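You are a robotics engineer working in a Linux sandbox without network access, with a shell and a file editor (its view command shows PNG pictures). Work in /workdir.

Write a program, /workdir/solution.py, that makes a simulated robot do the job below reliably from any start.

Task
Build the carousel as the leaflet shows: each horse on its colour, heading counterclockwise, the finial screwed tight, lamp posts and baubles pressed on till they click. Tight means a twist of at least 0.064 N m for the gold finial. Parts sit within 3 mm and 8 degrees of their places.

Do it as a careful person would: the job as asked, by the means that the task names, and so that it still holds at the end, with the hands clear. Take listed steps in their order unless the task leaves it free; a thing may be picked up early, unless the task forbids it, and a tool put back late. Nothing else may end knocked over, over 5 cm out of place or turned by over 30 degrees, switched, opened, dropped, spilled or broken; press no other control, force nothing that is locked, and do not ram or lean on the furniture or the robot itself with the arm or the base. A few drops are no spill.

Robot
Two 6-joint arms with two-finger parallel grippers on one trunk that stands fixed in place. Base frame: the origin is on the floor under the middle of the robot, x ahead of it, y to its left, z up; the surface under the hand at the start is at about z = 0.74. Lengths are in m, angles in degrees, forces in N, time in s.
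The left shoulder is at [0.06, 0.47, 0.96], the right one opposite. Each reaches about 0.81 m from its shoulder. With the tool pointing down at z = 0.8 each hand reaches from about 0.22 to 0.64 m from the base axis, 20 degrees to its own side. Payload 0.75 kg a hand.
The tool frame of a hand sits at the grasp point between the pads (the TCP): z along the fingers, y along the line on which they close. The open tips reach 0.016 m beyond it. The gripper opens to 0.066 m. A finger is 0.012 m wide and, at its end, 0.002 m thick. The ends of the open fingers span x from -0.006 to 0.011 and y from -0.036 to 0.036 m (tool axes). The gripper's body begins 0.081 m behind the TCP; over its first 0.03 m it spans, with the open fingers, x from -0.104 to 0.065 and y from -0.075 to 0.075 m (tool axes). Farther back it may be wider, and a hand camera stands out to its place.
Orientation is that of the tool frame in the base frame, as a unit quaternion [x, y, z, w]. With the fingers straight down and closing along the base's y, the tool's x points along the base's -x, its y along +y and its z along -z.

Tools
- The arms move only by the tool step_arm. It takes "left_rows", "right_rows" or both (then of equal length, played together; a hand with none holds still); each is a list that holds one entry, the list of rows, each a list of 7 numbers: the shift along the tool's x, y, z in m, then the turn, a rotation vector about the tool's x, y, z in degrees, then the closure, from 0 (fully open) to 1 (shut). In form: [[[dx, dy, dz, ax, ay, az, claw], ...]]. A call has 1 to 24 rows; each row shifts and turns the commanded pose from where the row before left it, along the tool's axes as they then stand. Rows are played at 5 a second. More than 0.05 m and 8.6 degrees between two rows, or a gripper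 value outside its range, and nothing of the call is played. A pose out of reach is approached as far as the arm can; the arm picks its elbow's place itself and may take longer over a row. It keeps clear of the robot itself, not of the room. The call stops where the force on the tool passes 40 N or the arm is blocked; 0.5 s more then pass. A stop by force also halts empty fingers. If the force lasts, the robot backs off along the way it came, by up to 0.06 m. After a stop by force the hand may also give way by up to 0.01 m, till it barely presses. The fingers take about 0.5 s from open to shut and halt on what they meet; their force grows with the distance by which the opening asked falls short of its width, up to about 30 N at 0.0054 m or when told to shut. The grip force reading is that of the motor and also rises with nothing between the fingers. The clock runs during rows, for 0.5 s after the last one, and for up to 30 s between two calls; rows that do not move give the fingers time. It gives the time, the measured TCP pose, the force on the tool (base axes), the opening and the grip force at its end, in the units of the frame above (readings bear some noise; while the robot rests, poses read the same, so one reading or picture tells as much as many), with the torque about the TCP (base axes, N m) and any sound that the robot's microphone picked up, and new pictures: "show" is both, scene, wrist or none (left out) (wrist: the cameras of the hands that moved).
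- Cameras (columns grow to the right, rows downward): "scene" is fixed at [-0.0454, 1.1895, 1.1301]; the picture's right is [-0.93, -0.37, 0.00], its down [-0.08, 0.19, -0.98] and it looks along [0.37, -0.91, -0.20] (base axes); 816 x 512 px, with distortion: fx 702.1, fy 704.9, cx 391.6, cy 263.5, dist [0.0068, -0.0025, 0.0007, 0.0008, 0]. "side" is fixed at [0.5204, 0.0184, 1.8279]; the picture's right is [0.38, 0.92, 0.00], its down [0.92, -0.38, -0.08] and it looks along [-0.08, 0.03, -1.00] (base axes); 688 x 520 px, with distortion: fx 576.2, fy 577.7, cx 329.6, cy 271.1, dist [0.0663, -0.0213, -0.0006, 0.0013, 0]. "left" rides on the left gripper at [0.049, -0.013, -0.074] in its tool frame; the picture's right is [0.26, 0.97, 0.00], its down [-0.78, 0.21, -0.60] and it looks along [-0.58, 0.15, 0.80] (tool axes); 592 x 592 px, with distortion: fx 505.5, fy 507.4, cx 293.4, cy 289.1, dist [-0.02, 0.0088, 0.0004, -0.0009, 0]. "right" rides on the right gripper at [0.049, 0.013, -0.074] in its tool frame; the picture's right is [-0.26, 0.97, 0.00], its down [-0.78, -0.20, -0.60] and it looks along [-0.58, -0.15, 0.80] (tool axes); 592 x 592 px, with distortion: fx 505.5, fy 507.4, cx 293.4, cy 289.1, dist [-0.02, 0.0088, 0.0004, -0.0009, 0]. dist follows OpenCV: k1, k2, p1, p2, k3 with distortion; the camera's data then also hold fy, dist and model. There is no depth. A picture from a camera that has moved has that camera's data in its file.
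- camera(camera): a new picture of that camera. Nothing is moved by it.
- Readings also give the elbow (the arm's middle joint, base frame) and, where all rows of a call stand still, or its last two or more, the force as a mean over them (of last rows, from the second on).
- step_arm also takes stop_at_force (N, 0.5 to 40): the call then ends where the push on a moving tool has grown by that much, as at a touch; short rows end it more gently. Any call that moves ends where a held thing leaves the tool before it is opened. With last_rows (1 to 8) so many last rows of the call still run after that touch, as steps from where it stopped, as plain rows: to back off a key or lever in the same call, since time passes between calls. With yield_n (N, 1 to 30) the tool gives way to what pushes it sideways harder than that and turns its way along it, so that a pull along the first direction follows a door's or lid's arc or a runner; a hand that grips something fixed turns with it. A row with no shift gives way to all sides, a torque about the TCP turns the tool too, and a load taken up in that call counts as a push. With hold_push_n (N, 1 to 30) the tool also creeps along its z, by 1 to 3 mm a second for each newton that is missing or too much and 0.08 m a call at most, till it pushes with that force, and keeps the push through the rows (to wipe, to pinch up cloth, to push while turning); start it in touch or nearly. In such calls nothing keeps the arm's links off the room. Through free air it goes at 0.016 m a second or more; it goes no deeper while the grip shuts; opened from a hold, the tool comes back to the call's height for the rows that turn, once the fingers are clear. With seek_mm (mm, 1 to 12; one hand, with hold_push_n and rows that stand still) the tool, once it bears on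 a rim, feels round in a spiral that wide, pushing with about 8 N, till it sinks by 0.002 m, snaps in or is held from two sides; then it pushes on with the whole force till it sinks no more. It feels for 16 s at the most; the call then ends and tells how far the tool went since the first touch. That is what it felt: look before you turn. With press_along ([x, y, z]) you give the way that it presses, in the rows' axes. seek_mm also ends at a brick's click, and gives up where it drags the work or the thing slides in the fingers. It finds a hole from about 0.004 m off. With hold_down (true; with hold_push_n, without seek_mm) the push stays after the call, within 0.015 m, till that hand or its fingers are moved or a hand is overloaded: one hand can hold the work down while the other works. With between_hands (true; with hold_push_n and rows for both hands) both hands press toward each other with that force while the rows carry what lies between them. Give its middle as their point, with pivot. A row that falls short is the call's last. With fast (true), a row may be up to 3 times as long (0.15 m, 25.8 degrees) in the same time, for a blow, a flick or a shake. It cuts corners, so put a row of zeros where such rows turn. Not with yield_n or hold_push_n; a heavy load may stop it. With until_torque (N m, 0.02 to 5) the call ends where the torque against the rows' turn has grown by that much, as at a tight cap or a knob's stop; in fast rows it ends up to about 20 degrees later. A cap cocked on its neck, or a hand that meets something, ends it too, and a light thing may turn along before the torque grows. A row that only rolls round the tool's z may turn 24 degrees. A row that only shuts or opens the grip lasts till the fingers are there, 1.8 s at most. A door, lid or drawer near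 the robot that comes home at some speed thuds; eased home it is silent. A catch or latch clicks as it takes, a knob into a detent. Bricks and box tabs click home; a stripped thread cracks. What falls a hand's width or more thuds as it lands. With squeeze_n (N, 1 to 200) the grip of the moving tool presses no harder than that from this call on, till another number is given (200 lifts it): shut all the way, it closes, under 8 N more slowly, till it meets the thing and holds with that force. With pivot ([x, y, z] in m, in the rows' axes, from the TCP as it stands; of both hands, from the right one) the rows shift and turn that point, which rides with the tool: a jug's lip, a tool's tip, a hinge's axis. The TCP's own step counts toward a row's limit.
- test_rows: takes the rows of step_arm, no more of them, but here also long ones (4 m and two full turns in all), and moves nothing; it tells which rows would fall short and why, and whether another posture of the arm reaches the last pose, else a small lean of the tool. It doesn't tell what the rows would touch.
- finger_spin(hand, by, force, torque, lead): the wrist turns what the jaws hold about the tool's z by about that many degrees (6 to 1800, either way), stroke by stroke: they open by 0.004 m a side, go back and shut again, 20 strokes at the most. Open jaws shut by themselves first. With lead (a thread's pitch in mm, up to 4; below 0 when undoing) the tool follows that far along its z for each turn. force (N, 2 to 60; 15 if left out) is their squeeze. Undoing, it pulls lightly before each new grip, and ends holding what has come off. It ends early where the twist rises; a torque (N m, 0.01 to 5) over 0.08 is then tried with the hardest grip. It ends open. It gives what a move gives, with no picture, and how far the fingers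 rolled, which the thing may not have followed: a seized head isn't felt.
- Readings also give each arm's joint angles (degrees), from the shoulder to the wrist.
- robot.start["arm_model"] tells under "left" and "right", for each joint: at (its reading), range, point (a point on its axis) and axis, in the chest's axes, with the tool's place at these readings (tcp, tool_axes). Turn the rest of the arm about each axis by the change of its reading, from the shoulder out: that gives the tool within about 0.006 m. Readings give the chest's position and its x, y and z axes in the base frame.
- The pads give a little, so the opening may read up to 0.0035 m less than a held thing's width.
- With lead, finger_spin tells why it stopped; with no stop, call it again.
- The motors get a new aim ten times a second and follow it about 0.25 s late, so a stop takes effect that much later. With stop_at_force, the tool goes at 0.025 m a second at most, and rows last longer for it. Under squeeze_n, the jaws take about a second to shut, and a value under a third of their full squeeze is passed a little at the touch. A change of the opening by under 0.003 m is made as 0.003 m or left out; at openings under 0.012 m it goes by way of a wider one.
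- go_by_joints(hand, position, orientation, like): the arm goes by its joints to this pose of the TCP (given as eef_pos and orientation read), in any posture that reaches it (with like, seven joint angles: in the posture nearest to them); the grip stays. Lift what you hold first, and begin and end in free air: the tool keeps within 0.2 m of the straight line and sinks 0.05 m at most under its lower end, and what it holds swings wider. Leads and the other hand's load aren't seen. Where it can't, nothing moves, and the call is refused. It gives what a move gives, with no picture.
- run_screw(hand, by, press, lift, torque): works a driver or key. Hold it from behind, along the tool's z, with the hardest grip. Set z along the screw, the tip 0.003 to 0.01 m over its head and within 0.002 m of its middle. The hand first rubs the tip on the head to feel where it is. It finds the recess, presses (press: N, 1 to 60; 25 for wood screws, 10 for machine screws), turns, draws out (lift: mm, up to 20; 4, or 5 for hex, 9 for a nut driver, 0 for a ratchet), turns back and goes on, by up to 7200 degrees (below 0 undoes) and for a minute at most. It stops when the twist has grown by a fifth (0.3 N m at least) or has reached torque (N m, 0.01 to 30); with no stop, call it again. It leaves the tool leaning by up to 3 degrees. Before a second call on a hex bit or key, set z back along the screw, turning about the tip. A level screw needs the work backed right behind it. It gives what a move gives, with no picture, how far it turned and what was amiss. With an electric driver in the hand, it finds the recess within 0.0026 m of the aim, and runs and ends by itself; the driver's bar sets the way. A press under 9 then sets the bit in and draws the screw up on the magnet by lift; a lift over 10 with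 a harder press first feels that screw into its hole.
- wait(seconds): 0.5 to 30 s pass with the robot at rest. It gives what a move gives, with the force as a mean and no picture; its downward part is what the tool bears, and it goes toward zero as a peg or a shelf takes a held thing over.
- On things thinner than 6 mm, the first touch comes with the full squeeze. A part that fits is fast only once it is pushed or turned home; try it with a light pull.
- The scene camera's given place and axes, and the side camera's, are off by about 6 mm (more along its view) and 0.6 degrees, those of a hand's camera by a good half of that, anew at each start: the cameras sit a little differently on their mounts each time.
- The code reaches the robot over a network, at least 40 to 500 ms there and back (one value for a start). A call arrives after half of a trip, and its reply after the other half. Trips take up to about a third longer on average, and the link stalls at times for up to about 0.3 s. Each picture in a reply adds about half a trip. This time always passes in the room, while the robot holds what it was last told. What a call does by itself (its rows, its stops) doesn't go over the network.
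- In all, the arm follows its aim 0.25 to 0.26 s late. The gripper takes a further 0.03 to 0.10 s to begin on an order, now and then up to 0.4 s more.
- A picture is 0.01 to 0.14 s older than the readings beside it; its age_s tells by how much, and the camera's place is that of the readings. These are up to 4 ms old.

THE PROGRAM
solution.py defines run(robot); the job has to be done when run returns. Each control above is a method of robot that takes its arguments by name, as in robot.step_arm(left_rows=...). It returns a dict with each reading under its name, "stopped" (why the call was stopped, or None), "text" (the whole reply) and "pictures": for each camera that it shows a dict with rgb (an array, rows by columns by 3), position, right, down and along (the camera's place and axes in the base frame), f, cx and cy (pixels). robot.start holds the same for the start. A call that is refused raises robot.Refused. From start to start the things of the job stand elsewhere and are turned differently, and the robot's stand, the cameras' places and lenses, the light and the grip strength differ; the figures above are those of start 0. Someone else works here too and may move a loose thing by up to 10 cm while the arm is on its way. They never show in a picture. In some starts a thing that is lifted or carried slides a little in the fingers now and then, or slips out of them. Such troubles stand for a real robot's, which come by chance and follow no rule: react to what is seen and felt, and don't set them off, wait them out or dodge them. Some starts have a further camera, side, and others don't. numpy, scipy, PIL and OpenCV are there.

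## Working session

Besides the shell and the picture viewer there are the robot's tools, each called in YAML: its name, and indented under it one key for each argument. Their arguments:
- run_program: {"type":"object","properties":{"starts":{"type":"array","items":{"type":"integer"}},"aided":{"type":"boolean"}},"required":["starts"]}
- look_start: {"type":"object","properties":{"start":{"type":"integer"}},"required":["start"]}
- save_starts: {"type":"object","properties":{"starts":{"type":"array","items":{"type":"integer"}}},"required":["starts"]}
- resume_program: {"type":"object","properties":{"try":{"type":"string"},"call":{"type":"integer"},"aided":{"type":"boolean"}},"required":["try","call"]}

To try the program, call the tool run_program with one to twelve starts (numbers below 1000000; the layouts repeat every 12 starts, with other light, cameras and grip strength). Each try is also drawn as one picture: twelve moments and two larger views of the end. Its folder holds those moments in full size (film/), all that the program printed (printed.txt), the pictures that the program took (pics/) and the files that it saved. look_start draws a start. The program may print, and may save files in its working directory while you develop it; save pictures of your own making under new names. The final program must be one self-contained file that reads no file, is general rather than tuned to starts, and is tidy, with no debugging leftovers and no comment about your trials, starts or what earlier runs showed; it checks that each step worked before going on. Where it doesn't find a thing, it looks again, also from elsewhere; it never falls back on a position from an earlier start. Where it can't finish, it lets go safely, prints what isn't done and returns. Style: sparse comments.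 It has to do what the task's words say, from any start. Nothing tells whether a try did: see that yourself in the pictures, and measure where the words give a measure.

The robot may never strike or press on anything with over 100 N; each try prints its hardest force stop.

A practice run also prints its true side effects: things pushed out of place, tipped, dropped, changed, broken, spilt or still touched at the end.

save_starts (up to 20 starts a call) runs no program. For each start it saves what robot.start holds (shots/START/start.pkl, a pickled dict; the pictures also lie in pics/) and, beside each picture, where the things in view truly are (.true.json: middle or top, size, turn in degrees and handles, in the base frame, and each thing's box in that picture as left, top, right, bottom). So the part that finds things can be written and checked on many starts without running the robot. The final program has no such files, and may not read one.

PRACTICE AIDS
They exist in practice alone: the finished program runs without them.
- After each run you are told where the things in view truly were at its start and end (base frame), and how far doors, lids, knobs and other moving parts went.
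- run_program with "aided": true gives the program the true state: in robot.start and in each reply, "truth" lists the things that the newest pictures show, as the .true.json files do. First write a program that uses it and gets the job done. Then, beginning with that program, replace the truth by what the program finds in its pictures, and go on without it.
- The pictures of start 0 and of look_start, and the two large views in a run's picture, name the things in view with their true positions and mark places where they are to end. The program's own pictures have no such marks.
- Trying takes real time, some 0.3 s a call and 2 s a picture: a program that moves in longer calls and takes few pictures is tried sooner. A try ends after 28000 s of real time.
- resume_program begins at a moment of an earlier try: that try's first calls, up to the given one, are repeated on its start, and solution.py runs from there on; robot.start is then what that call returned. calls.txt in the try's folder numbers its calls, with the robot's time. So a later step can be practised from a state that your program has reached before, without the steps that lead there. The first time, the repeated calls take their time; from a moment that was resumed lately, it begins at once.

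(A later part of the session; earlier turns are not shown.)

```bash
cd /workdir && cat src/50_room.py src/60_deck.py src/62_parts.py
```

```text
# ---------------------------------------------------------------- room to move

CELL = 1.5 * MM
CORNER = np.array([-0.45, -0.8])
FLOOR_PLAN = CORNER + CELL * np.moveaxis(np.mgrid[:600, :1068], 0, -1)


def hand_points():
    """Points on a fingertip, on the rest of that finger and on the hand's body, in tool axes."""
    body = prism(oblong(-20, 22, -77, 77), -98, -72, BLACK) + prism(oblong(20, 64, -25, 25), -93, -69, BLACK)
    body += prism(oblong(-113, -65, -22, 22), -134, -98, BLACK) + prism(oblong(-65, 20, -25, 25), -130, -90, BLACK)
    body += lathe([(38, -240), (38, -130, BLACK)], 12)
    tip = np.r_[FINGER.vertices, FINGER.points]
    finger = np.r_[FINGER.vertices, Shape([(c / MM, BLACK) for c in FINGER.corners], 9).points]
    return tip[tip[:, 2] > -8 * MM], finger[finger[:, 2] <= -8 * MM], Shape(body, 15)


TIP_POINTS, FINGER_POINTS, BODY = hand_points()
BODY_POINTS = BODY.points
SLEEVE = Shape(lathe([(0, 0), (40, 0, BLACK), (40, 330), (0, 330)], 8), 22)


def limbs(arm, q=None):
    """The (shape, pose) pairs of an arm from the elbow on."""
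    _, fore, tool = (arm.base @ link for link in links((arm.q if q is None else q) + arm.errors[:6]))
    return [(FINGER, tool @ shift(y=arm.opening / 2)), (FINGER_MATE, tool @ shift(y=-arm.opening / 2)), (BODY, tool),
            (SLEEVE, fore)]


def cells(points):
    return np.clip(((points[..., :2] - CORNER) / CELL + 0.5).astype(int), 0, np.array(FLOOR_PLAN.shape[:2]) - 1)


def stamp(heights, shape, pose):
    """Raises the height map to cover a shape."""
    points = apply(pose, np.r_[shape.points, shape.vertices])
    np.maximum.at(heights, tuple(cells(points).T), points[:, 2])


class Terrain:
    """A height map of everything that the hands must stay clear of."""

    def __init__(self, heights, things=()):
        self.heights, self.widened = heights.copy(), {}
        for shape, pose in things:
            stamp(self.heights, shape, pose)

    def height(self, points, margin):
        size = 2 * round(margin / CELL) + 1
        if size not in self.widened:
            self.widened[size] = cv2.dilate(self.heights, cv2.getStructuringElement(cv2.MORPH_ELLIPSE, (size, size)))
        index = cells(points)
        return self.widened[size][index[..., 0], index[..., 1]]

    def headroom(self, poses, points, margin):
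        """For each pose, the least height of its points over all that lies within the margin of them."""
        rooms = [np.zeros(0)]
        for first in range(0, len(poses), 400):
            placed_points = apply(np.float32(poses[first:first + 400]), np.float32(points))
            rooms.append((placed_points[..., 2] - self.height(placed_points, margin)).min(1))
        return np.concatenate(rooms)

    def clears(self, tools, opening, extra=0.0):
        """Whether the hand is free at each of these poses; extra widens its margins."""
        free = np.ones(len(tools), bool)
        for points, margin, lift in ((TIP_POINTS, 1.5 * MM, -1.5 * MM), (FINGER_POINTS, 3 * MM, 0)):
            points = points + (0, opening / 2, 0)
            free[free] = self.headroom(tools[free], np.r_[points, points * (1, -1, 1)], margin + extra) > lift
        free[free] = self.headroom(tools[free], BODY_POINTS, 9 * MM + extra) > 5 * MM + extra
        return free

    def passes(self, arm, postures, margin):
        """Whether the hand and its load keep this far from everything in each posture."""
        fingers = np.r_[FINGER.vertices, FINGER_POINTS] + (0, arm.opening / 2, 0)
        points = np.r_[fingers, fingers * (1, -1, 1), BODY_POINTS]
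        if arm.part:
            points = np.r_[points, apply(arm.hold, arm.part.shape.points[::1 + len(arm.part.shape.points) // 400])]
        return (self.headroom(arm.tool(postures), points, margin) > margin) & self.spares(arm, postures)

    def spares(self, arm, postures):
        """Whether the forearm is free in each posture."""
        return self.headroom(arm.base @ links(postures + arm.errors[:6])[1], SLEEVE.points, 15 * MM) > 5 * MM


def travel(arm, goal, terrain, margin=20 * MM):
    """Takes the arm to a posture by its joints, rising over what is in the way."""
    def blocked(a, b):
        path = np.linspace(a, b, 24)
        ends = arm.tool(np.array([a, b]))[:, :3, 3]
        from_ends = norm(arm.tool(path)[:, None, :3, 3] - ends, axis=2).min(1)
        return (~terrain.passes(arm, path, margin) & (from_ends > margin)).any()

    def raised(q, angle):
        return q - np.array([0, 1, 0, 0, 0, 0]) * angle * DEG

    start = arm.q
    routes = [[goal]]
    for angle in (8, 16, 26):
        routes += [[raised(start, angle), goal], [raised(goal, angle), goal],
                   [raised(start, angle), raised(goal, angle), goal]]
    routes.append([raised(start, 16), (start + goal) / 2 * (1, 0, 0, 0, 0, 1) + PARKED, raised(goal, 16), goal])
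    for route in routes:
        if not any(blocked(a, b) for a, b in zip([arm.q] + route, route)):
            if all(swing_far(arm, q) for q in route):
                return
    raise Trouble(f"the {arm.side} arm finds no free way")


def swing_far(arm, goal, depth=2):
    """Swings to a posture, by halves where the robot refuses the whole way."""
    return arm.swing(goal) or depth > 0 and swing_far(arm, (arm.q + goal) / 2, depth - 1) and swing_far(
        arm, goal, depth - 1)


def viewpoints(arm, target, distances, terrain, margin):
    """Postures from which the arm's camera faces the target: the postures, their lines of sight and costs."""
    azimuth, lean, spin, distance = combos(range(0, 360, 30), (8, 22, 36, 50, 64), range(0, 360, 30), distances)
    cameras = turn(Z, azimuth * DEG) @ turn(Y, np.pi - lean * DEG) @ turn(Z, spin * DEG) @ arm.mount
    cameras[:, :3, 3] = target - cameras[:, :3, 2] * distance[:, None]
    q = arm.joints(cameras @ inv(arm.mount))
    cost = strain(q + arm.errors[:6])
    good = np.isfinite(cost)
    good[good] = terrain.passes(arm, q[good], margin)
    return q[good], cameras[good, :3, 2], cost[good]

# ---------------------------------------------------------------- finding the deck

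def deck_pattern(yaw, step):
    """Weights for the colours of the deck's top as seen from above, turned by yaw."""
    xy = np.moveaxis(np.mgrid[-26:27, -26:27], 0, -1).reshape(-1, 2) * step
    eye = np.array([0, 0, 2.0])
    colour = cast(eye, unit(np.c_[xy, 0 * xy[:, 0]] - eye), [(DECK, turn(Z, yaw))])[1].reshape(53, 53)
    top = (colour >= 0) & (colour != HOLE)
    return {c: np.float32((colour == c) / (colour == c).sum() - (c != WOOD) * 2 * (top & (colour != c)) / top.sum())
            for c in (WOOD, PURPLE, TEAL, PINK)}


def spot_deck(view, span, yaws, step=3 * MM):
    """Where the deck's colours fit best, as a pose, or None."""
    half = round(span / step) + 26
    xy = np.moveaxis(np.mgrid[-half:half + 1, -half:half + 1], 0, -1) * step
    pixels = view.project(np.dstack([xy, 0 * xy[..., 0]]))
    maps = {c: np.float32(view.share(pixels, c) * view.holds(pixels)) for c in (WOOD, PURPLE, TEAL, PINK)}
    best, pose = 1.7, None
    for yaw in yaws:
        score = sum(cv2.matchTemplate(maps[c], weights, cv2.TM_CCORR) for c, weights in deck_pattern(yaw, step).items())
        if score.max() > best:
            i, j = np.unravel_index(score.argmax(), score.shape)
            best, pose = score.max(), shift(*xy[i + 26, j + 26]) @ turn(Z, yaw)
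    return pose


def sight_deck(view, guess=None, others=()):
    """Measures the camera's pose against the deck and adds it to the arm's calibration."""
    start = np.eye(4) if guess is None else guess
    stiffness = np.diag(np.repeat([1 / 0.02, 1 / (4 * DEG)], 3) ** 2)
    reaches = (4, 3, 2) if guess is None else (14, 10, 7, 5, 3, 2, 2)
    pose, met, count, firmness = fit_shape(DECK, start, [view], lambda p: (stiffness, gap(p, start)), others, reaches)
    if met < 0.55 or met * count < 40:
        return None
    camera = inv(pose) @ view.pose
    lever = np.eye(6)
    lever[:3, 3:] = -np.cross(camera[:3, 3] - DECK.middle, np.eye(3))
    return camera, lever.T @ (firmness - 0.9 * stiffness) @ lever

# ---------------------------------------------------------------- finding the parts

class Kind:
    """A sort of part. `period` is the turn about its axis after which it is the same (0: round), `rests` are the
    tilts at which it stands or lies, `grip` is the height and width of the piece that the fingers take, and
    `pinches` are heights, widths and greatest skews of grips that do for moving it."""

    def __init__(self, name, shape, colour, period, rests, grip, pinches=()):
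        self.name, self.shape, self.colour = name, shape, colour
        self.period, self.rests = period * DEG, np.array(rests) * DEG
        self.grip_height, self.width = np.array(grip) * MM
        self.pinches = np.reshape(pinches, (-1, 3)) * (MM, MM, DEG)


POST = Kind("lamp post", post_shape(), GOLD, 0, (0, 90, 90, 90, 70, 110), (34, 13.4),
            [(4, 13.6, 25), (32, 13.4, 25), (38, 13.4, 25)])
BAUBLE = Kind("bauble", bauble_shape(), PURPLE, 0, (0, 83, 83, 83, 50, 130), (12.5, 16), [(14.3, 16.3, 90)])
FINIAL = Kind("finial", finial_shape(), GOLD, 0, (0, 86, 86, 108), (8, 24), [(6, 24, 25), (22, 15.6, 30)])
LOWER = Kind("lower column", column_shape(TEAL), TEAL, 90, (0, 90), (43, 34), [(20, 34, 15), (38, 34, 15)])
UPPER = Kind("upper column", column_shape(WHITE), WHITE, 90, (0, 90), (43, 34), [(20, 34, 15), (38, 34, 15)])
CANOPY = Kind("canopy", canopy_shape(), PINK, 90, (0, 0, 8), (38, 30))
HORSES = [Kind(f"{name} horse", horse_shape(colour), colour, 360, (0,), (80, 4))
          for name, colour in zip(("purple", "white", "pink", "teal"), PATCHES)]
SEARCH_ORDER = [CANOPY, HORSES[0], HORSES[2], HORSES[3], LOWER, UPPER, HORSES[1], BAUBLE, FINIAL, POST]
SEARCH_AREA = np.dstack([FLOOR_PLAN, ground(FLOOR_PLAN)])[1::3, 1::3]
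RANDOM = np.random.default_rng(1)


def dropped(shape, poses):
    """The poses lowered or raised till the shape touches the ground or the floor of a socket."""
    points = apply(poses, shape.vertices[::1 + len(shape.vertices) // 90])
    socketed = (norm(poses[:, None, :2, 3] - TRAY_SOCKETS, axis=2).min(1) < 8 * MM) & (poses[:, 2, 2] > 0.99)
    return shift(z=(ground(points) - points[..., 2]).max(1) - SOCKET_DEPTH * socketed) @ poses


def likeness(shape, poses, views, count=90):
    """For each pose, how well the pictures show the shape's colours there and not beside it; 1 at best."""
    owner = shape.owner[:count]
    points, colours = apply(poses, shape.points[:count]), shape.colours[owner]
    normals = shape.normals[owner] @ np.swapaxes(poses[:, :3, :3], 1, 2)
    agreed, seen = np.zeros((2, 2, len(poses)))
    for view in views:
        facing = (unit(view.pose[:3, 3] - points) * normals).sum(-1)
        pixels = view.project(np.array([points, points + 3 * MM * normals]))
        weight = np.clip([3 * facing, 1.6 - 4 * np.abs(facing)], 0, 1) * view.shows(pixels) * (colours < OTHER)
        agreed, seen = agreed + (view.share(pixels, colours) * weight).sum(2), seen + weight.sum(2)
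    inside, beside = agreed / (seen + 0.02 * len(owner) * (1 + len(views)))
    return inside - 0.6 * beside


def best_views(point, views, count):
    """The nearest views that show this point."""
    showing = [v for v in views if v.shows(v.project(point + 0.008 * np.eye(4, 3, -1))).any()]
    return sorted(showing, key=lambda v: norm(v.pose[:3, 3] - point))[:count]


def poll(points, views, colours):
    """The share of the views that show one of these colours at each point."""
    votes, voters = 0, 0.4
    for view in views:
        pixels = view.project(points)
        shown = view.shows(pixels) & (unit(view.pose[:3, 3] - points)[..., 2] > 0.35)
        votes, voters = votes + sum(view.share(pixels, colour) for colour in colours) * shown, voters + shown
    return np.float32(votes / voters)


def disc_mask(radius):
    return cv2.getStructuringElement(cv2.MORPH_ELLIPSE, (2 * radius + 1,) * 2)


def colour_spots(colour, views, area, count):
    """Places above these cells of the search area where the views agree on a colour."""
    points = SEARCH_AREA[area] + np.array([7, 17, 30, 46])[:, None, None] * (0, 0, MM)
    votes = np.zeros((len(points), *area.shape), np.float32)
    votes[:, area] = np.maximum(poll(points, views, [colour]) - 0.5 * poll(points, views, [WOOD, GREY]), 0)
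    votes = np.array([cv2.GaussianBlur(layer, (0, 0), 0.6) for layer in votes])
    top = votes.max(0)
    peaks = (top >= cv2.dilate(top, disc_mask(3))) & (top > 0.12) & area
    return points[votes.argmax(0)[peaks], np.flatnonzero(peaks[area])][np.argsort(-top[peaks])[:count]]


def guess_poses(kind, spot, views, count=400):
    """Resting poses of a part about this spot that look most like the pictures, and the best likeness."""
    shape = kind.shape
    spins = RANDOM.uniform(0, 2 * np.pi, (2, count))
    poses = turn(Z, spins[0]) @ turn(Y, RANDOM.choice(kind.rests, count)) @ turn(Z, spins[1])
    anchors = RANDOM.choice(shape.points[shape.colours[shape.owner] == kind.colour], (count, 2)).mean(1)
    poses[:, :3, 3] = spot - apply(poses, anchors[:, None])[:, 0]
    poses = dropped(shape, poses)
    scores = likeness(shape, poses, views, 50)
    return poses[np.argsort(-scores)[:32]], scores.max()


def climb(shape, poses, views):
    """Slides and turns each pose on the ground toward more likeness, keeping fewer and fewer of them."""
    for size, keep in ((1, 24), (0.8, 16), (0.7, 10), (0.5, 6), (0.35, 4), (0.25, 3)):
        steps = size * RANDOM.normal(0, 1, (3, len(poses), 200 // len(poses)))
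        steps[:, :, 0] = 0
        middles = apply(poses, shape.middle[None])
        tries = shift(*steps[:2] * (2.5 * MM + shape.radius / 25)) @ shift(*middles.T).swapaxes(0, 1) @ turn(
            Z, steps[2] * 7 * MM / shape.radius) @ shift(*-middles.T).swapaxes(0, 1) @ poses[:, None]
        tries = dropped(shape, tries.reshape(-1, 4, 4))
        scores = likeness(shape, tries, views).reshape(len(poses), -1)
        best = np.argsort(-scores.max(1))[:keep]
        poses = tries.reshape(len(poses), -1, 4, 4)[best, scores[best].argmax(1)]
    return poses, scores[best].max(1)


def anchored(kind, start, spread=(5, 5, 5, 10, 10, 10), axes=None):
    """A prior for fit_shape that holds a part near the pose `start`, with this spread in mm and degrees
    along and about the frame `axes`, or about the part's middle."""
    middle = shift(*kind.shape.middle)
    axes = shift(*(start @ middle)[:3, 3]) if axes is None else axes
    spread = np.array(spread) * np.repeat([MM, DEG], 3)

    def prior(pose):
        lever = np.eye(6)
        lever[:3, 3:] = np.cross(axes[:3, 3] - (pose @ middle)[:3, 3], np.eye(3))
        root = np.kron(np.eye(2), axes[:3, :3].T) @ lever / spread[:, None]
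        stiffness = root.T @ root
        if not kind.period:
            stiffness[3:, 3:] += 1e6 * np.outer(pose[:3, 2], pose[:3, 2])
        return stiffness, gap(pose @ middle, start @ middle)
    return prior


def search(kind, views, things, wanted, area):
    """Poses of up to so many parts of a kind, in views that are covered by the things known so far."""
    found, shape = [], kind.shape
    guesses = []
    for spot in colour_spots(kind.colour, views, area, 10 + 3 * wanted):
        near = best_views(spot, views, 5)
        if near:
            guesses.append((*guess_poses(kind, spot, near), near))
    guesses.sort(key=lambda guess: -guess[1])
    fits = []
    for poses, _, near in guesses[:4 + 2 * wanted]:
        poses, scores = climb(shape, poses, near)
        if scores[0] > 0.2:
            starts = [poses[0], *(p for p in poses[1:] if norm(p[:3, 2] - poses[0][:3, 2]) > 0.4)]
            fits += [refine(kind, start, near, things) for start in starts + look_alikes(kind, poses[0])]
    for pose, quality in sorted(fits, key=lambda fit: -fit[1]):
        if len(found) < wanted and quality > 0.35 and not any(overlap(shape, pose, shape, other) for other, _ in found):
            found.append((pose, quality))
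    return found


def look_alikes(kind, pose):
    """Poses that are easily taken for this one."""
    if kind in (BAUBLE, FINIAL):
        bulk = np.array([0, 0, 11 * MM if kind is BAUBLE else 7 * MM])
        turns = np.r_[[np.eye(4)], turn(Z, np.arange(0, 360, 45) * DEG) @ turn(Y, kind.rests[1])]
        return list(dropped(kind.shape, shift(*apply(pose, [bulk])[0]) @ turns @ shift(*-bulk)))
    poses = [pose]
    if kind.period == 90 * DEG:
        poses += [pose @ turn(Z, angle * DEG) for angle in ((45,) if kind is CANOPY else (30, 60))]
    if kind in (LOWER, POST) and abs(pose[2, 2]) < 0.85 or kind in HORSES:
        middle = apply(pose, kind.shape.middle[None])[0]
        poses += [shift(*middle) @ turn(Z, np.pi) @ shift(*-middle) @ p for p in poses]
    return poses[1:]


def refine(kind, start, views, things, prior=None, reaches=(7, 4, 3, 2)):
    """Fits a part's edges; gives the pose and how good it is, from 0 to 1."""
    near = [(shape, pose) for shape, pose in things if norm(pose[:3, 3] - start[:3, 3]) < 0.3]
    pose, met, _, _ = fit_shape(kind.shape, start, views[:4], prior or anchored(kind, start), near, reaches)
    return pose, np.sqrt(met * max(likeness(kind.shape, pose[None], views, 300)[0], 0))


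def overlap(shape, pose, other, other_pose):
    """Whether two shapes stand in the same place."""
    distances = cKDTree(apply(other_pose, other.points)).query(apply(pose, shape.points[:200]))[0]
    return (distances < 2.5 * MM).mean() > 0.2
```

```bash
cd /workdir && cat src/64_grips.py src/70_bench.py src/80_hands.py
```

```text
# ---------------------------------------------------------------- grips

PAD_END, PAD_HALF = np.array([2.5, 0, 16]) * MM, 6 * MM
SLANTS = np.array([0, 15, 25, 33, 40, 47, 54, 62, 75, 90, 105, 120, 135, -15, -25, -33, -40, -47, -54, -62, -75, -90,
                   -105, -120, -135]) * DEG
SLANT_COSTS = np.where(np.abs(SLANTS) > 80 * DEG, np.inf, 0.5 * SLANTS ** 2)
SPIN_STEP = 7.5 * DEG
SPINS = turn(Z, np.arange(48) * SPIN_STEP)
FINGER_ROOM, RELEASE_ROOM, HOVER, HOP_COST = 11 * MM, 5 * MM, 35 * MM, 3.0


def holds(kind):
    """For each slant of the fingers against a part's axis, the part's pose in the hand that pinches it.

    At positive slants the camera is above the fingers when the part is upright."""
    sin, cos = np.abs(np.sin(SLANTS)), np.cos(SLANTS)
    beyond = 8 * MM * sin
    if kind not in HORSES:
        beyond = np.minimum(beyond, kind.width / 2 - 1 * MM - PAD_HALF * np.abs(cos))
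    height = kind.grip_height - PAD_HALF * (1 - sin) * np.sign(cos)
    return shift(*PAD_END) @ turn(Y, np.pi - SLANTS) @ shift(np.sign(SLANTS) * beyond, 0, -height)


def levelled(kind, pose):
    """A round part's pose, turned about its axis till its y axis is level."""
    return pose if kind.period else pose @ turn(Z, np.arctan2(-pose[2, 1], -pose[2, 0]))


def effort(arm, tools, terrain, opening):
    """A cost for working at each of these tool poses, which are reached from above; infinite where it cannot be."""
    shape, tools = tools.shape[:-2], tools.reshape(-1, 4, 4)
    cost = np.where(tools[:, 2, 2] < 0.1, 0, np.inf)
    q = arm.joints(tools)
    cost += strain(q + arm.errors[:6]) + 0.3 * strain(arm.joints(shift(z=HOVER / 2) @ tools, q) + arm.errors[:6])
    good = np.isfinite(cost)
    good[good] = terrain.clears(tools[good], opening)
    good[good] = terrain.spares(arm, q[good])
    cost[good] += 1.0 * ~terrain.clears(tools[good], opening, 3 * MM)
    return np.where(good, cost, np.inf).reshape(shape)


def alike(kind, costs):
    """The least of the costs of spins that give the same grip."""
    return costs.reshape(*costs.shape[:-1], -1, round(kind.period / SPIN_STEP) or 1).min(-2)


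def symmetries(kind):
    return SPINS[::round(kind.period / SPIN_STEP) or 1]


def any_grip(part, arm, terrain):
    """The best grip of any attitude that does for moving a part: its cost, the tool's pose and the opening."""
    azimuth, lean, spin = combos(range(0, 360, 10), range(0, 60, 5), range(0, 360, 10)) * DEG
    attitudes = turn(Z, azimuth) @ turn(Y, np.pi - lean) @ turn(Z, spin)
    attitudes = attitudes[np.abs(attitudes[:, 2, 1]) < 0.4]
    skews = np.arcsin(np.abs(attitudes[:, :3, 1] @ part.pose[:3, 2]))
    best = np.inf, None, None
    for height, width, greatest in part.kind.pinches:
        for least, most in ((0, 8 * DEG), (8 * DEG, min(greatest, 30 * DEG)), (30 * DEG, greatest)):
            chosen = (skews >= least) & (skews <= most)
            opening = width + 8 * MM + 15 * MM * np.sin(most)
            for depth, penalty in ((10.5, 0), (13, 0.5)) if chosen.any() else ():
                tools = shift(*apply(part.pose, [(0, 0, height)])[0]) @ attitudes[chosen] @ shift(-PAD_END[0], 0, -depth * MM)
                costs = effort(arm, tools, terrain, opening) + penalty + 2 * np.minimum(skews[chosen], 0.6) + 3 * np.abs(
                    tools[:, 2, 1]) + 0.5 * tools[:, 2, 2] + 0.5
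                if costs.min() < best[0]:
                    best = costs.min(), tools[costs.argmin()], opening
    return best


def resting_places(part, arms, terrain):
    """Poses on free, level ground near either arm and between them, in which a part can be put down."""
    heights = terrain.heights
    level = np.abs(heights - ground(FLOOR_PLAN)) + cv2.morphologyEx(heights, cv2.MORPH_GRADIENT, disc_mask(1)) < MM
    level[tuple(cells(TRAY_SOCKETS).T)] = False
    room = CELL * cv2.distanceTransform(np.uint8(level & (heights < -0.02)), cv2.DIST_L2, 3)
    spare = room - (part.shape.radius if abs(part.pose[2, 2]) < 0.8 or part.kind is CANOPY else 15 * MM)
    fair = np.where(spare > 8 * MM, np.minimum(spare, 0.045), -9)
    off = np.array([np.abs(norm(FLOOR_PLAN - arm.base[:2, 3], axis=2) - 0.48) for arm in arms])
    centre = norm(FLOOR_PLAN - (-0.1, 0), axis=2)
    kind, places = part.kind, []
    attitudes = list(turn(Z, np.arange(0, kind.period or 1e-6, 30 * DEG)))
    if abs(part.pose[2, 2]) < 0.8 and len(kind.rests) > 1:
        spin = np.arctan2(part.pose[2, 1], -part.pose[2, 0])
        attitudes += list(turn(Z, np.arange(0, 360, 30) * DEG) @ turn(Y, kind.rests[1]) @ turn(Z, spin))
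    for remoteness in (*off, off.max(0)):
        score = fair - 0.3 * remoteness - 0.03 * centre
        spot = FLOOR_PLAN[np.unravel_index(score.argmax(), score.shape)]
        if score.max() > -1:
            places += list(dropped(part.shape, shift(*spot) @ np.array(attitudes) @ shift(z=-part.shape.middle[2])))
    return np.array(places).reshape(-1, 4, 4)


class Route:
    """The cheapest way to get a part to one of the goals, by putting it down and taking it anew where need be."""

    def __init__(self, part, goals, arms, terrain):
        self.part, self.goals, self.arms, self.terrain = part, goals, arms, terrain
        kind = part.kind
        self.places = resting_places(part, arms, terrain)
        rests = alike(kind, self.table(self.places, FINGER_ROOM))
        self.ahead = alike(kind, self.table(goals, RELEASE_ROOM)).min(1) + SLANT_COSTS[:, None]
        fragile = (self.places[:, 2, 2] > 0.9) * (kind is POST) * 2.0
        for _ in range(3):
            self.worth = (rests + self.ahead[:, None]).min((0, 2, 3), initial=np.inf) + HOP_COST + fragile
            self.ahead = np.minimum(self.ahead, (rests + self.worth[:, None, None]).min(1, initial=np.inf))

    def table(self, poses, room):
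        """The effort for each arm, pose, slant and spin."""
        tools = poses[:, None, None] @ SPINS @ inv(holds(self.part.kind))[:, None]
        return np.array([effort(arm, tools, self.terrain, self.part.kind.width + room) for arm in self.arms])

    def first_grip(self):
        """The cost of the way, the arm, its pose at the part and its opening."""
        part, kind = self.part, self.part.kind
        pose, options = levelled(kind, part.pose), []
        for room, penalty in ((FINGER_ROOM, 0), (7 * MM, 0.7)):
            costs = self.table(pose[None], room)[:, 0] + np.tile(self.ahead, len(SPINS) // self.ahead.shape[2])
            tools = pose @ SPINS @ inv(holds(kind))[:, None]
            costs += 6 * np.abs(tools[..., 2, 1]) + penalty
            side, slant, spin = np.unravel_index(costs.argmin(), costs.shape)
            options.append((costs.min(), self.arms[side], tools[slant, spin], kind.width + room))
        onward = self.worth.min(initial=np.inf) + 0.5
        if min(option[0] for option in options) > onward + 0.5:
            for arm in self.arms:
                cost, tool, opening = any_grip(part, arm, self.terrain)
                options.append((cost + onward, arm, tool, opening))
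        return min(options, key=lambda option: option[0])

    def best(self, arm, poses, room, extra=0.0, spins=None):
        """Of these poses for the part in the hand and their equals, the cheapest: its cost, index and pose."""
        poses = poses[:, None] @ (symmetries(self.part.kind) if spins is None else spins)
        costs = effort(arm, poses @ inv(arm.hold), self.terrain, arm.opening + room) + np.reshape(extra, (-1, 1))
        index = np.unravel_index(costs.argmin(), costs.shape)
        return costs[index], index[0], poses[index]

# ---------------------------------------------------------------- the bench as the robot knows it

DOWN = np.array([0, 0, -1.0])
WORK_AREA = (np.abs(SEARCH_AREA[..., :2] - (-0.06, 0)) < (0.27, 0.56)).all(2)


class Part:
    def __init__(self, kind, pose):
        self.kind, self.shape, self.pose = kind, kind.shape, pose
        self.fitted = False


class Bench:
    """Both arms, the parts and the fixed things around them."""

    def __init__(self, robot):
        self.robot = robot
        self.arms = [Arm(robot, side) for side in ("left", "right")]
        self.views, self.parts = [], []
        self.clutter = None
        self.scenery = np.float32(np.maximum(0.06, TABLE_Z + 1.9 * (FLOOR_PLAN[..., 0] - 0.15)))

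    def things(self, *without):
        """The (shape, pose) pairs of the deck and of the parts that lie about or are fitted."""
        return [(DECK, np.eye(4))] + [(p.shape, p.pose) for p in self.parts if p not in without and p.pose is not None]

    def terrain(self, *without):
        return Terrain(self.scenery, self.things(*without))

    def other(self, arm):
        return self.arms[arm is self.arms[0]]

    def move(self, arm, q):
        """Takes an arm to a posture, round the parts and the other arm."""
        other = self.other(arm)
        load = [(other.part.shape, other.tool() @ other.hold)] if other.part else []
        travel(arm, q, Terrain(self.scenery, self.things() + limbs(other) + load))

    def park(self, arm):
        if np.abs(arm.q - PARKED).max() > 6 * DEG:
            self.move(arm, PARKED)

    def look_at(self, arm, target, distance, sight=DOWN, margin=0.03):
        """Takes a picture of a point, from as near to this line of sight as the arm can."""
        self.park(self.other(arm))
        q, sights, cost = viewpoints(arm, target, distance * np.array([0.85, 1, 1.15]), self.terrain(), margin)
        if not len(q):
            raise Trouble(f"the {arm.side} camera cannot be brought there")
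        self.move(arm, q[np.argmin(cost + 8 * norm(sights - sight, axis=1) ** 2 + 0.2 * norm(q - arm.q, axis=1))])
        return arm.look()

    def find_deck(self, arm):
        for target in ((0, 0, 0), (0, 0.15, 0), (0, -0.15, 0), (-0.12, 0, 0), (-0.12, 0.25, 0), (-0.12, -0.25, 0)):
            view = self.look_at(arm, np.array(target), 0.34, margin=0.07)
            guess = spot_deck(view, 0.3, np.arange(0, 360, 10) * DEG)
            sighting = guess is not None and sight_deck(view, guess)
            if sighting:
                arm.stand = inv(guess) @ arm.stand
                arm.calibrate(view.q, *sighting)
                self.views.append(view)
                return
        raise Trouble("the carousel's deck is not to be seen")

    def calibrate(self, arm, count=10):
        """Looks at the deck from postures that differ as much as they can."""
        self.find_deck(arm)
        terrain, visited = self.terrain(), [arm.q]
        while len(arm.sightings) < count:
            if len(visited) > 2 * count:
                raise Trouble("the deck is not seen well enough")
            margin = 0.06 if len(arm.sightings) < 4 else 0.025
            q, sights, cost = viewpoints(arm, np.zeros(3), (0.17, 0.22, 0.28, 0.34), terrain, margin)
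            novelty = norm((q[:, None] - visited) * (3, 2, 1.5, 1, 1, 0.8), axis=2).min(1)
            visited.append(q[np.argmax(novelty - 0.3 * cost - 0.12 * norm(q - arm.q, axis=1) - 9 * (sights[:, 2] > -0.55))])
            self.move(arm, visited[-1])
            view = arm.look()
            guess = spot_deck(view, 0.07, np.arange(-8, 9, 4) * DEG)
            sighting = guess is not None and sight_deck(view, guess)
            if sighting:
                arm.calibrate(view.q, *sighting)
                self.views.append(view)

    def sweep(self, arm):
        """Pictures of this arm's half of the bench."""
        side = -arm.signs[0]
        for x, y in ((0.13, 0.02), (0.1, 0.17), (0.1, 0.34), (-0.04, 0.37), (-0.19, 0.3), (-0.03, 0.2), (-0.19, 0.13),
                     (-0.17, -0.02)):
            self.views.append(self.look_at(arm, np.array([x, side * y, TRAY_Z]), 0.3))

    def map_scenery(self, bare, canopy):
        """Whatever wide thing hides the table, and is neither deck nor canopy, counts as a steep mound."""
        known = (norm(SEARCH_AREA[..., :2], axis=2) < 0.105) | (norm(SEARCH_AREA[..., :2] - canopy[:2, 3], axis=2) < 0.09)
        self.clutter = cv2.morphologyEx(np.uint8((bare < 0.4) & ~known), cv2.MORPH_OPEN, disc_mask(7))
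        wide = cv2.resize(cv2.dilate(self.clutter, disc_mask(1)), FLOOR_PLAN.shape[1::-1], interpolation=cv2.INTER_NEAREST)
        mound = 0.01 * wide + 2.2 * CELL * cv2.distanceTransform(wide, cv2.DIST_L2, 3)
        mound = np.minimum(mound, np.where(FLOOR_PLAN[..., 0] > TRAY_HIGH[0], 0.35, 0.11))
        self.scenery = np.float32(np.maximum(ground(FLOOR_PLAN), TABLE_Z + mound))
        stamp(self.scenery, TRAY, np.eye(4))

# ---------------------------------------------------------------- picking up and putting down

UP = -DOWN
RESTING_SPREAD, HELD_SPREAD = (6, 6, 1.5, 4, 4, 15), (3, 0.5, 3, 3, 10, 3)


def raised(pose, height):
    return shift(z=height) @ pose


class Hands(Bench):
    """Picks parts up, measures how they sit in the hand and puts them down."""

    def sighted(self, part, views):
        """Where these views show a part that lay at about its known pose, or None."""
        things = self.things(part)
        for view in views:
            view.cover(things)
        starts = [part.pose, climb(part.shape, part.pose[None], views)[0][0]]
        pose, quality = max((refine(part.kind, start, views, things, anchored(part.kind, start, RESTING_SPREAD),
                                    (12, 7, 4, 3, 2)) for start in starts), key=lambda fit: fit[1])
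        return pose if quality > 0.45 else None

    def lookout(self, arm, tool):
        """A posture short of a grip from which the camera sees the part."""
        tools = raised(tool @ shift(z=-0.04), np.arange(0.01, 0.1, 0.01))
        q = arm.joints(tools, arm.joints(tool))
        free = self.terrain().passes(arm, q, 12 * MM) & (norm(arm.tool(q) - tools, axis=(1, 2)) < 0.02)
        if not free.any():
            raise Trouble("there is no room above the part")
        return q[free.argmax()]

    def grasp(self, arm, part, tool, opening):
        """Takes the part with this pose of the hand, corrected by a close look, and lifts it."""
        self.park(self.other(arm))
        arm.rest(2, FULL_OPENING)
        self.move(arm, self.lookout(arm, tool))
        pose = self.sighted(part, [arm.look()])
        if pose is None:
            part.pose = None
            raise Trouble(f"the {part.kind.name} is not where it was")
        grip = inv(part.pose) @ tool
        tool, part.pose = pose @ grip, pose
        above = max(arm.tool()[2, 3] - tool[2, 3], 0.02)
        arm.glide(raised(tool, above), raised(tool, 5 * MM), opening=opening)
        arm.settle(tool, DOWN, 0.8 * MM, PAD_END, 3)
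        hold = inv(arm.tool()) @ part.pose
        arm.rest(5, 0)
        arm.part, arm.hold, part.pose = part, shift(y=-(hold @ shift(z=part.kind.grip_height))[1, 3]) @ hold, None
        arm.glide(raised(arm.tool(), above))
        self.feel_hold(arm)

    def held_prior(self, arm, tool):
        return anchored(arm.part.kind, tool @ arm.hold, HELD_SPREAD, tool @ shift(PAD_END[0], 0, 10 * MM))

    def feel_hold(self, arm):
        """Measures with the hand's own camera how the part sits between the fingers."""
        view, tool = arm.look(), arm.tool()
        view.cover([])
        pose, quality = refine(arm.part.kind, tool @ arm.hold, [view], [], self.held_prior(arm, tool), (16, 10, 6, 4, 3))
        arm.hold = inv(tool) @ pose
        return quality

    def put_down(self, arm, pose):
        tool, part = pose @ inv(arm.hold), arm.part
        self.move(arm, arm.joints(raised(tool, HOVER), arm.joints(tool)))
        arm.glide(raised(tool, 8 * MM))
        arm.settle(raised(tool, 3 * MM), DOWN, 1.5 * MM, arm.hold[:3, 3], 2)
        arm.glide(raised(tool, -2 * MM), pace=2.5 * MM)
        self.let_go(arm, pose, FINGER_ROOM)

    def let_go(self, arm, pose, room):
        tool = arm.tool()
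        arm.rest(3, arm.opening + room + 2 * MM)
        arm.part.pose, arm.part, arm.hold = pose, None, None
        arm.glide(raised(tool, HOVER), pace=0.01)

    def fetch(self, part, goals):
        """Ends with the part in a hand that can bring it to one of the goals; gives the arm and that goal."""
        for _ in range(5):
            route = Route(part, goals, self.arms, self.terrain(part))
            cost, arm, tool, opening = route.first_grip()
            if not np.isfinite(cost):
                raise Trouble(f"no hand gets at the {part.kind.name}")
            self.grasp(arm, part, tool, opening)
            direct, _, goal = route.best(arm, goals, RELEASE_ROOM)
            onward, _, place = route.best(arm, route.places, FINGER_ROOM, route.worth)
            if direct <= onward + 1:
                return arm, goal
            self.put_down(arm, place)
        raise Trouble(f"the {part.kind.name} does not come into a useful grip")

    def watch_posts(self, watcher, points, count=2):
        """Postures from which the free arm's camera sees these points from different sides."""
        worker = self.other(watcher)
        blockers = self.things() + limbs(worker)
        terrain = Terrain(self.scenery, blockers + ([(worker.part.shape, worker.tool() @ worker.hold)] if worker.part else []))
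        middle = points.mean(0)
        q, sights, cost = viewpoints(watcher, middle, (0.15, 0.18, 0.22, 0.27), terrain, 22 * MM)
        if not len(q):
            raise Trouble(f"the {watcher.side} camera cannot be brought there")
        eyes = (watcher.tool(q) @ watcher.mount)[:, :3, 3]
        hidden = np.mean([cast(p, unit(eyes - p), blockers)[0] < norm(eyes - p, axis=1) for p in points], 0)
        cost = 0.3 * cost + 8 * hidden + 10 * norm(eyes - middle, axis=1) + 8 * (sights[:, 2] + 0.5) ** 2
        if count == 1:
            return q[[cost.argmin()]]
        level = unit(sights[:, :2])
        pairs = cost + cost[:, None] + 4 * (level @ level.T) ** 2 + 0.1 * norm(q - q[:, None], axis=2)
        return q[list(np.unravel_index(pairs.argmin(), pairs.shape))]

    def witness(self, watcher, target, pose):
        """A picture of the other hand's work, its camera's pose set right by the target at this pose."""
        worker, view = self.other(watcher), watcher.look()
        view.screens += limbs(worker)[:3]
        others = [thing for thing in self.things() if thing[0] is not target]
        load = [(worker.part.shape, worker.tool() @ worker.hold)] if worker.part else []
        stiffness = np.diag(np.repeat([1 / (1.5 * MM), 1 / (0.5 * DEG)], 3) ** 2)
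        seen, met, _, _ = fit_shape(target, pose, [view], lambda p: (stiffness, gap(p, pose)), others + load, (8, 5, 3, 2, 2))
        view.pose, view.met = pose @ inv(seen) @ view.pose, met
        view.screens = [(shape, pose @ inv(seen) @ p) for shape, p in view.screens]
        view.cover([])
        return view

    def measure_hold(self, arm, views):
        tool = arm.tool()
        prior = anchored(arm.part.kind, tool @ arm.hold, (3, 3, 3, 5, 5, 5))
        pose, quality = refine(arm.part.kind, tool @ arm.hold, views, self.things(), prior, (10, 6, 4, 3, 2, 2))
        arm.hold = inv(tool) @ pose
        return quality
```

```bash
cd /workdir && cat dev/lib.py dev/known.py dev/logr.py dev/replay.py dev/mock.py dev/t10.py dev/t23.py mont.py solution.py; cat dev/gt.py
```

```text
import glob,sys,pickle,json,time
sys.path.insert(0,'/workdir'); sys.path.insert(0,'/workdir/dev')
from mont import mont
from logr import load
for _f in sorted(glob.glob('/workdir/src/[0-9]*.py')): exec(compile(open(_f).read(),_f,'exec'))
np.set_printoptions(suppress=True,linewidth=200,precision=2)
COLS=[(200,160,100),(120,120,120),(255,200,0),(255,255,255),(150,0,255),(0,200,160),(255,90,150),(0,0,0),(0,0,255),(60,30,0)]
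def labelimg(v): return np.uint8(COLS)[ODDS.argmax(0)[v.shades]]
def overlay(v,items,others=(),size=400,crop=True,reach=3,rot=True,pad=12):
    P=[]
    for sh,po in items:
        p,n,c=v.outline(sh,po,others,3)
        if len(p): f,w=v.match(p,n,c,reach); P.append((v.project(p),f,w))
    if not P: return np.zeros((size,size,3),np.uint8)
    uv,f,w=(np.concatenate(a) for a in zip(*P))
    if crop: c=(uv.min(0)+uv.max(0))/2; r=(uv.max(0)-uv.min(0)).max()/2+pad
    else: c=(v.size-1)/2; r=v.size.max()/2
    s=size/2/r*(-1 if rot else 1); A=np.array([[s,0,size/2-s*c[0]],[0,s,size/2-s*c[1]]])
    im=cv2.warpAffine(v.rgb,A,(size,size),flags=cv2.INTER_CUBIC)[...,::-1].copy()
    for a,b,ww in zip(uv,f,w):
        good=ww>.3 and norm(a-b)<1.2
        cv2.circle(im,tuple(np.round((A@[*a,1])*16).astype(int)),16,(0,255,0) if good else (0,0,255),-1,cv2.LINE_AA,4)
    return im
from gt import *
def prep(s):
    b=bench(f'010_start{s}'); G=pickle.load(open(f'/workdir/dev/gt{s}.pkl','rb'))
    for v in b.views: v.cover([(DECK,np.eye(4))])
    b.map_scenery(poll(SEARCH_AREA,b.views,[WOOD,GREY]),[p for t,p in G if 'canopy' in t['name']][0])
    pickle.dump(dict(scenery=b.scenery,clutter=b.clutter,cal=[(a.stand,a.bracket,a.errors,a.sightings,a.whites) for a in b.arms],parts=[(t['name'],p) for t,p in G],key=b.robot.start['left_eef_pos'],start=b.robot.start),open(f'/workdir/dev/known{s}.pkl','wb'))
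def fill(b,s):
    K=pickle.load(open(f'/workdir/dev/known{s}.pkl','rb')); b.scenery,b.clutter=K['scenery'],K['clutter']
    for a,c in zip(b.arms,K['cal']): a.stand,a.bracket,a.errors,a.sightings,a.whites=c
    b.parts=[Part(KINDS[n],levelled(KINDS[n],p)) for n,p in K['parts']]; b.layout=s; return b
def offline(s,cls):
    class R: start=pickle.load(open(f'/workdir/dev/known{s}.pkl','rb'))['start']
    return fill(cls(R),s)
if __name__=='__main__':
    keys={}
    for s in range(12): prep(s); keys[s]=pickle.load(open(f'known{s}.pkl','rb'))['key']
    json.dump({k:list(map(float,v)) for k,v in keys.items()},open('keys.json','w')); print(keys)
import pickle,time
class Log:
    def __init__(s,robot):
        s._r=robot; s.Refused=robot.Refused; s.start=robot.start; s._f=open('log.pkl','wb'); s.n=0
        pickle.dump(('start',{},robot.start,time.time()),s._f); s._f.flush()
    def __getattr__(s,name):
        f=getattr(s._r,name)
        def g(**k):
            s.n+=1
            r=f(**k); pickle.dump((name,k,r,time.time()),s._f); s._f.flush(); return r
        return g
def load(d):
    out=[]
    with open(d+'/log.pkl','rb') as f:
        while True:
            try: out.append(pickle.load(f))
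            except EOFError: break
    return out
from lib import *
Y0={0:.1,2:.1,7:.1,1:-.1,3:-.1,10:-.1,11:-.1}
class R: pass
def bench(run,keep=lambda i:True,calls=None):
    d='/workdir/runs/'+run; L=load(d); r=R(); r.start=L[0][2]; b=Bench(r); b.layout=int(run.split('start')[1])%12; b.O=np.array([.525,Y0.get(b.layout,0),.79]); T={}
    for a,c in zip(b.arms,pickle.load(open(d+'/cal.pkl','rb'))): a.stand,a.bracket,a.errors,a.sightings=c
    i=0
    for n,l in enumerate(L[1:],1):
        for t in l[2].get('truth',[]) or []: T[t['name'],tuple(t['centre'])]=t
        for a in b.arms:
            if a.side in l[2].get('pictures',{}) and 'time_s' in l[2]:
                if keep(i) and (calls is None or n in calls):
                    a.note(l[2]); a.rest=lambda **k:None; v=a.look(); v.call=n; b.views.append(v)
                i+=1
    b.truth=[dict(t,c=np.array(t['centre'])-b.O) for t in T.values()]; b.log=L if calls is not None else None
    return b
from lib import *
import kin
class Refused(Exception): pass
class Mock:
    """kinematics only; pictures painted from the model"""
    Refused=Refused
    def __init__(s,start=0,y0=.1,items=()):
        s.start=pickle.load(open(f'/workdir/shots/{start}/start.pkl','rb')); s.q={h:kin.q6(s.start[h+'_joint angles']) for h in kin.SG}
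        s.aim={h:kin.fk(h,s.q[h]) for h in kin.SG}; s.o={h:.066 for h in kin.SG}; s.W=shift(.525,y0,.79); s.items=list(items); s.n=0
        s.M={h:inv(kin.pose(s.start,h))@View(s.start['pictures'][h]).read for h in kin.SG}
    def paint(s,h):
        p=dict(s.start['pictures'][h]); C=kin.fk(h,s.q[h])@s.M[h]; p.update(position=C[:3,3],right=C[:3,0],down=C[:3,1],along=C[:3,2],dist=np.zeros(5)); v=View(p); v.pose=inv(s.W)@C
        rgb=np.uint8([(200,160,115),(133,127,120),(200,140,40),(240,230,205),(150,90,200),(50,160,140),(230,90,140),(35,35,35),(150,70,100),(50,40,30)])
        im=np.zeros((592,592,3),np.uint8); im[:]=rgb[0]
        for sh,po in [(TRAY,np.eye(4)),(DECK,np.eye(4))]+s.items:
            c=apply(po,sh.corners.reshape(-1,3)).reshape(-1,3,3); f=((v.pose[:3,3]-c[:,0])*(sh.normals@po[:3,:3].T)).sum(1)>0
            f&=((c-v.pose[:3,3])@v.pose[:3,2]).min(1)>.01
            for t,k in zip(v.project(c[f]),sh.colours[f]): cv2.fillConvexPoly(im,np.int32(np.round(t*16)),rgb[k].tolist(),8,4)
        p['rgb']=cv2.GaussianBlur(im,(0,0),.8); return p
    def reply(s,show=()):
        s.n+=1; r=dict(stopped=None,text='',time_s=s.n,pictures={h:s.paint(h) for h in show})
        for h in kin.SG:
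            M=kin.fk(h,s.q[h]); r.update({h+'_eef_pos':M[:3,3],h+'_orientation':Rotation.from_matrix(M[:3,:3]).as_quat(),h+'_joint angles':kin.q7(s.q[h]),h+'_contact_force':[0,0,0],h+'_moment':[0,0,0],h+'_opening':s.o[h],h+'_grip_force':0})
        return r
    def follow(s,h,near):
        g=np.array([1,1,1,1,1,1.]); g[[0,3,5]]=kin.SG[h]; a=angles(inv(shift(*kin.sh(h)))@s.aim[h],near*g); c=a+sag(a)
        s.q[h]=np.clip(s.q[h]*g,c-FRICTION,c+FRICTION)*g
    def go_by_joints(s,hand,position,orientation,like):
        s.aim[hand]=frame(Rotation.from_quat(orientation).as_matrix(),position); s.follow(hand,kin.q6(like)); return s.reply()
    def step_arm(s,show=None,**k):
        hs=[h for h in kin.SG if h+'_rows' in k]
        for h in hs:
            rows=k[h+'_rows'][0]; assert 1<=len(rows)<=24
            for r in rows:
                assert norm(r[:3])<=.05 and norm(r[3:6])<=8.6 and 0<=r[6]<=1,r
                s.aim[h]=s.aim[h]@twist(np.r_[r[:3],np.array(r[3:6])*DEG]); s.follow(h,s.q[h]); s.o[h]=.066*(1-r[6])
        return s.reply(hs if show=='wrist' else ())
from gt import *
for s in sys.argv[1:]:
    b=bench(f'010_start{s}'); things=[(DECK,np.eye(4))]; G=pickle.load(open(f'gt{s}.pkl','rb')); line=''; t0=time.process_time(); res=[]
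    for v in b.views: v.cover(things)
    bare=poll(SEARCH_AREA,b.views,[WOOD,GREY]); clutter=cv2.morphologyEx(np.uint8(bare<.35),cv2.MORPH_OPEN,disc_mask(7)); clutter=cv2.dilate(clutter,disc_mask(2))>0; clutter&=(norm(SEARCH_AREA[...,:2],axis=2)>.105)
    zone=(np.abs(SEARCH_AREA[...,:2]-(-.06,0))<(.27,.56)).all(2)
    for k in SEARCH_ORDER:
        for v in b.views: v.cover(things)
        n=4 if k in(POST,BAUBLE) else 1; f=search(k,b.views,things,n,zone&(bare<.3) if k is CANOPY else zone&(cv2.dilate(np.uint8((bare<.5)&~clutter),disc_mask(2))>0)&~clutter); tr=[(t,p) for t,p in G if KINDS[t['name']] is k]
        line+=' '+''.join(w[:2] for w in k.name.split())+':'
        for p,q in f:
            m=shift(*k.shape.middle); t,g=min(tr,key=lambda x:norm(gap(x[1]@m,p@m)[:3])); e=norm(gap(g@m,p@m)[:3])/MM; a=norm(between(p[:3,2],g[:3,2]))/DEG
            y=abs(wrap(untwist(inv(g)@p)[5],k.period))/DEG if k.period else 0
            line+='%d'%(q*100)+('(e%.0f,a%.0f,y%.0f)'%(e,a,y) if e>2.5 or a>8 or y>6 else '')+','; things.append((k.shape,p)); res.append((k.name,p,q))
        if k is CANOPY: clutter&=norm(SEARCH_AREA[...,:2]-f[0][0][:2,3],axis=2)>.11
        line+='MISS'*(n-len(f))
    print(s,'%.0fs'%(time.process_time()-t0),line); pickle.dump(res,open(f'det{s}.pkl','wb'))
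from known import *
def desc(tool): 
    z=tool[:3,2]; return 'az %d lean %d roll %d cam%s'%(np.arctan2(z[1],z[0])/DEG,np.arccos(-z[2])/DEG,np.arcsin(tool[2,1])/DEG,'over' if tool[2,0]>0 else 'under')
if __name__=='__main__':
  for s in map(int,sys.argv[1:]):
    b=offline(s,Hands)
    for p in b.parts:
        if p.kind is POST:
            t=time.process_time(); r=Route(p,np.array([shift(.047,y) for y in (.047,-.047)]),b.arms,b.terrain(p)); t1=time.process_time(); c,a,tool,o=r.first_grip()
            print(s,b.parts.index(p),np.round(p.pose[:3,3]/MM),'%.1f'%c,a.side,tool is not None and desc(tool),o,'t %.1f %.1f'%(t1-t,time.process_time()-t1))
    print(r.places[::13,:3,3]/MM,r.worth)
import sys,cv2,numpy as np
def mont(files,out,cols=3,scale=1.0,rot=False,labels=None):
    ims=[cv2.imread(f) if isinstance(f,str) else f for f in files]
    if rot: ims=[i[::-1,::-1].copy() for i in ims]
    if scale!=1: ims=[cv2.resize(i,None,fx=scale,fy=scale,interpolation=cv2.INTER_CUBIC if scale>1 else cv2.INTER_AREA) for i in ims]
    H=max(i.shape[0] for i in ims);W=max(i.shape[1] for i in ims)
    cols=min(cols,len(ims))
    rows=(len(ims)+cols-1)//cols
    m=np.zeros((rows*H,cols*W,3),np.uint8)
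    for k,i in enumerate(ims):
        y,x=k//cols*H,k%cols*W
        m[y:y+i.shape[0],x:x+i.shape[1]]=i
        lab=labels[k] if labels else (files[k].split('/')[-1][:-4] if isinstance(files[k],str) else str(k))
        cv2.putText(m,lab,(x+4,y+16),0,0.5,(0,0,0),3);cv2.putText(m,lab,(x+4,y+16),0,0.5,(0,255,255),1)
    cv2.imwrite(out,m)
if __name__=='__main__':
    import argparse
    a=argparse.ArgumentParser();a.add_argument('f',nargs='+');a.add_argument('-o',default='v/m.png');a.add_argument('-c',type=int,default=3);a.add_argument('-s',type=float,default=1);a.add_argument('-r',action='store_true')
    a=a.parse_args();mont(a.f,a.o,a.c,a.s,a.r)
import sys; sys.path.insert(0,'/workdir/dev')
from lib import *
from logr import Log
def run(robot):
    robot=Log(robot); b=Bench(robot); t=time.process_time()
    for a in b.arms:
        b.calibrate(a); b.sweep(a)
    pickle.dump([(a.stand,a.bracket,a.errors,a.sightings) for a in b.arms],open('cal.pkl','wb'))
    print('cpu',time.process_time()-t,[len(a.sightings) for a in b.arms],len(b.views))
from closeups import *
from replay import bench
MID={'lamp post':(0,0,23),'purple bauble':(0,0,11),'gold finial':(0,0,17.5),'lower column':(0,0,25),'upper column':(0,0,52),'striped canopy':(0,0,23)}
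def mid(name): return np.array(MID.get(name,(5,0,44)))*MM
def cprior(kind,name,c,tilt,s=.8):
    def prior(pose):
        S=np.diag(np.repeat([1/(s*MM),1/(8*DEG)],3)**2); pull=np.zeros(6); pull[:3]=c-apply(pose,mid(name)[None])[0]; z=pose[:3,2]
        if not kind.period: S[3:,3:]+=1e6*np.outer(z,z)
        if tilt==0: S[3,3]+=1e5; S[4,4]+=1e5; pull[3:]=between(z,np.array([0,0,1.]))
        else: a=unit(np.cross([0,0,1],z)); S[3:,3:]+=np.outer(a,a)/(.7*DEG)**2; pull[3:]=a*(tilt*DEG-np.arccos(z[2]))
        return S,pull
    return prior
def truthpose(t,views):
    k=KINDS[t['name']]; near=best_views(t['c'],views,6)
    if not near: return None
    if t['tilt']==0: P=turn(Z,np.array([t['yaw']*DEG]))
    else:
        az,sp=combos(range(0,360,6),range(0,90,15) if k.period else [0])*DEG; P=turn(Z,az)@turn(Y,t['tilt']*DEG)@turn(Z,sp)
        if k is CANOPY: P=turn(Z,az)@turn(Y,t['tilt']*DEG)@turn(Z,t['yaw']*DEG-az)
    P=shift(*t['c'])@P@shift(*-mid(t['name']))
    s=likeness(k.shape,P,near,300); best=[]
    starts=[P[s.argmax()]]
    if t['tilt'] and k in (BAUBLE,LOWER): starts+=[shift(*t['c'])@turn(Z,a*DEG)@shift(*-t['c'])@starts[0] for a in range(45,360,45)]
    for p in starts:
        p,met,n,_=fit_shape(k.shape,p,near[:5],cprior(k,t['name'],t['c'],t['tilt']),(),(6,4,3,2)); best.append((met,p))
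    return max(best,key=lambda b:b[0])
if __name__=='__main__':
  for s in sys.argv[1:]:
    if s[0]=='c': V,T=closeups(s[1])
    else:
        b=bench('010_start'+s); V,T=b.views,b.truth
        for v in V: v.cover([(DECK,np.eye(4))])
    out=[]; line=''
    for t in sorted(T,key=lambda t:t['name']):
        r=truthpose(t,V)
        if r: out.append((t,r[1])); line+=' %s%.2f'%(t['name'].split()[0][:2]+t['name'].split()[1][0],r[0])+(('[%d]'%(wrap(np.arctan2(r[1][1,2],r[1][0,2])-t['yaw']*DEG)/DEG)) if t['tilt']>30 else '')
    print(s,line); pickle.dump(out,open(f'gt{s}.pkl','wb'))
```

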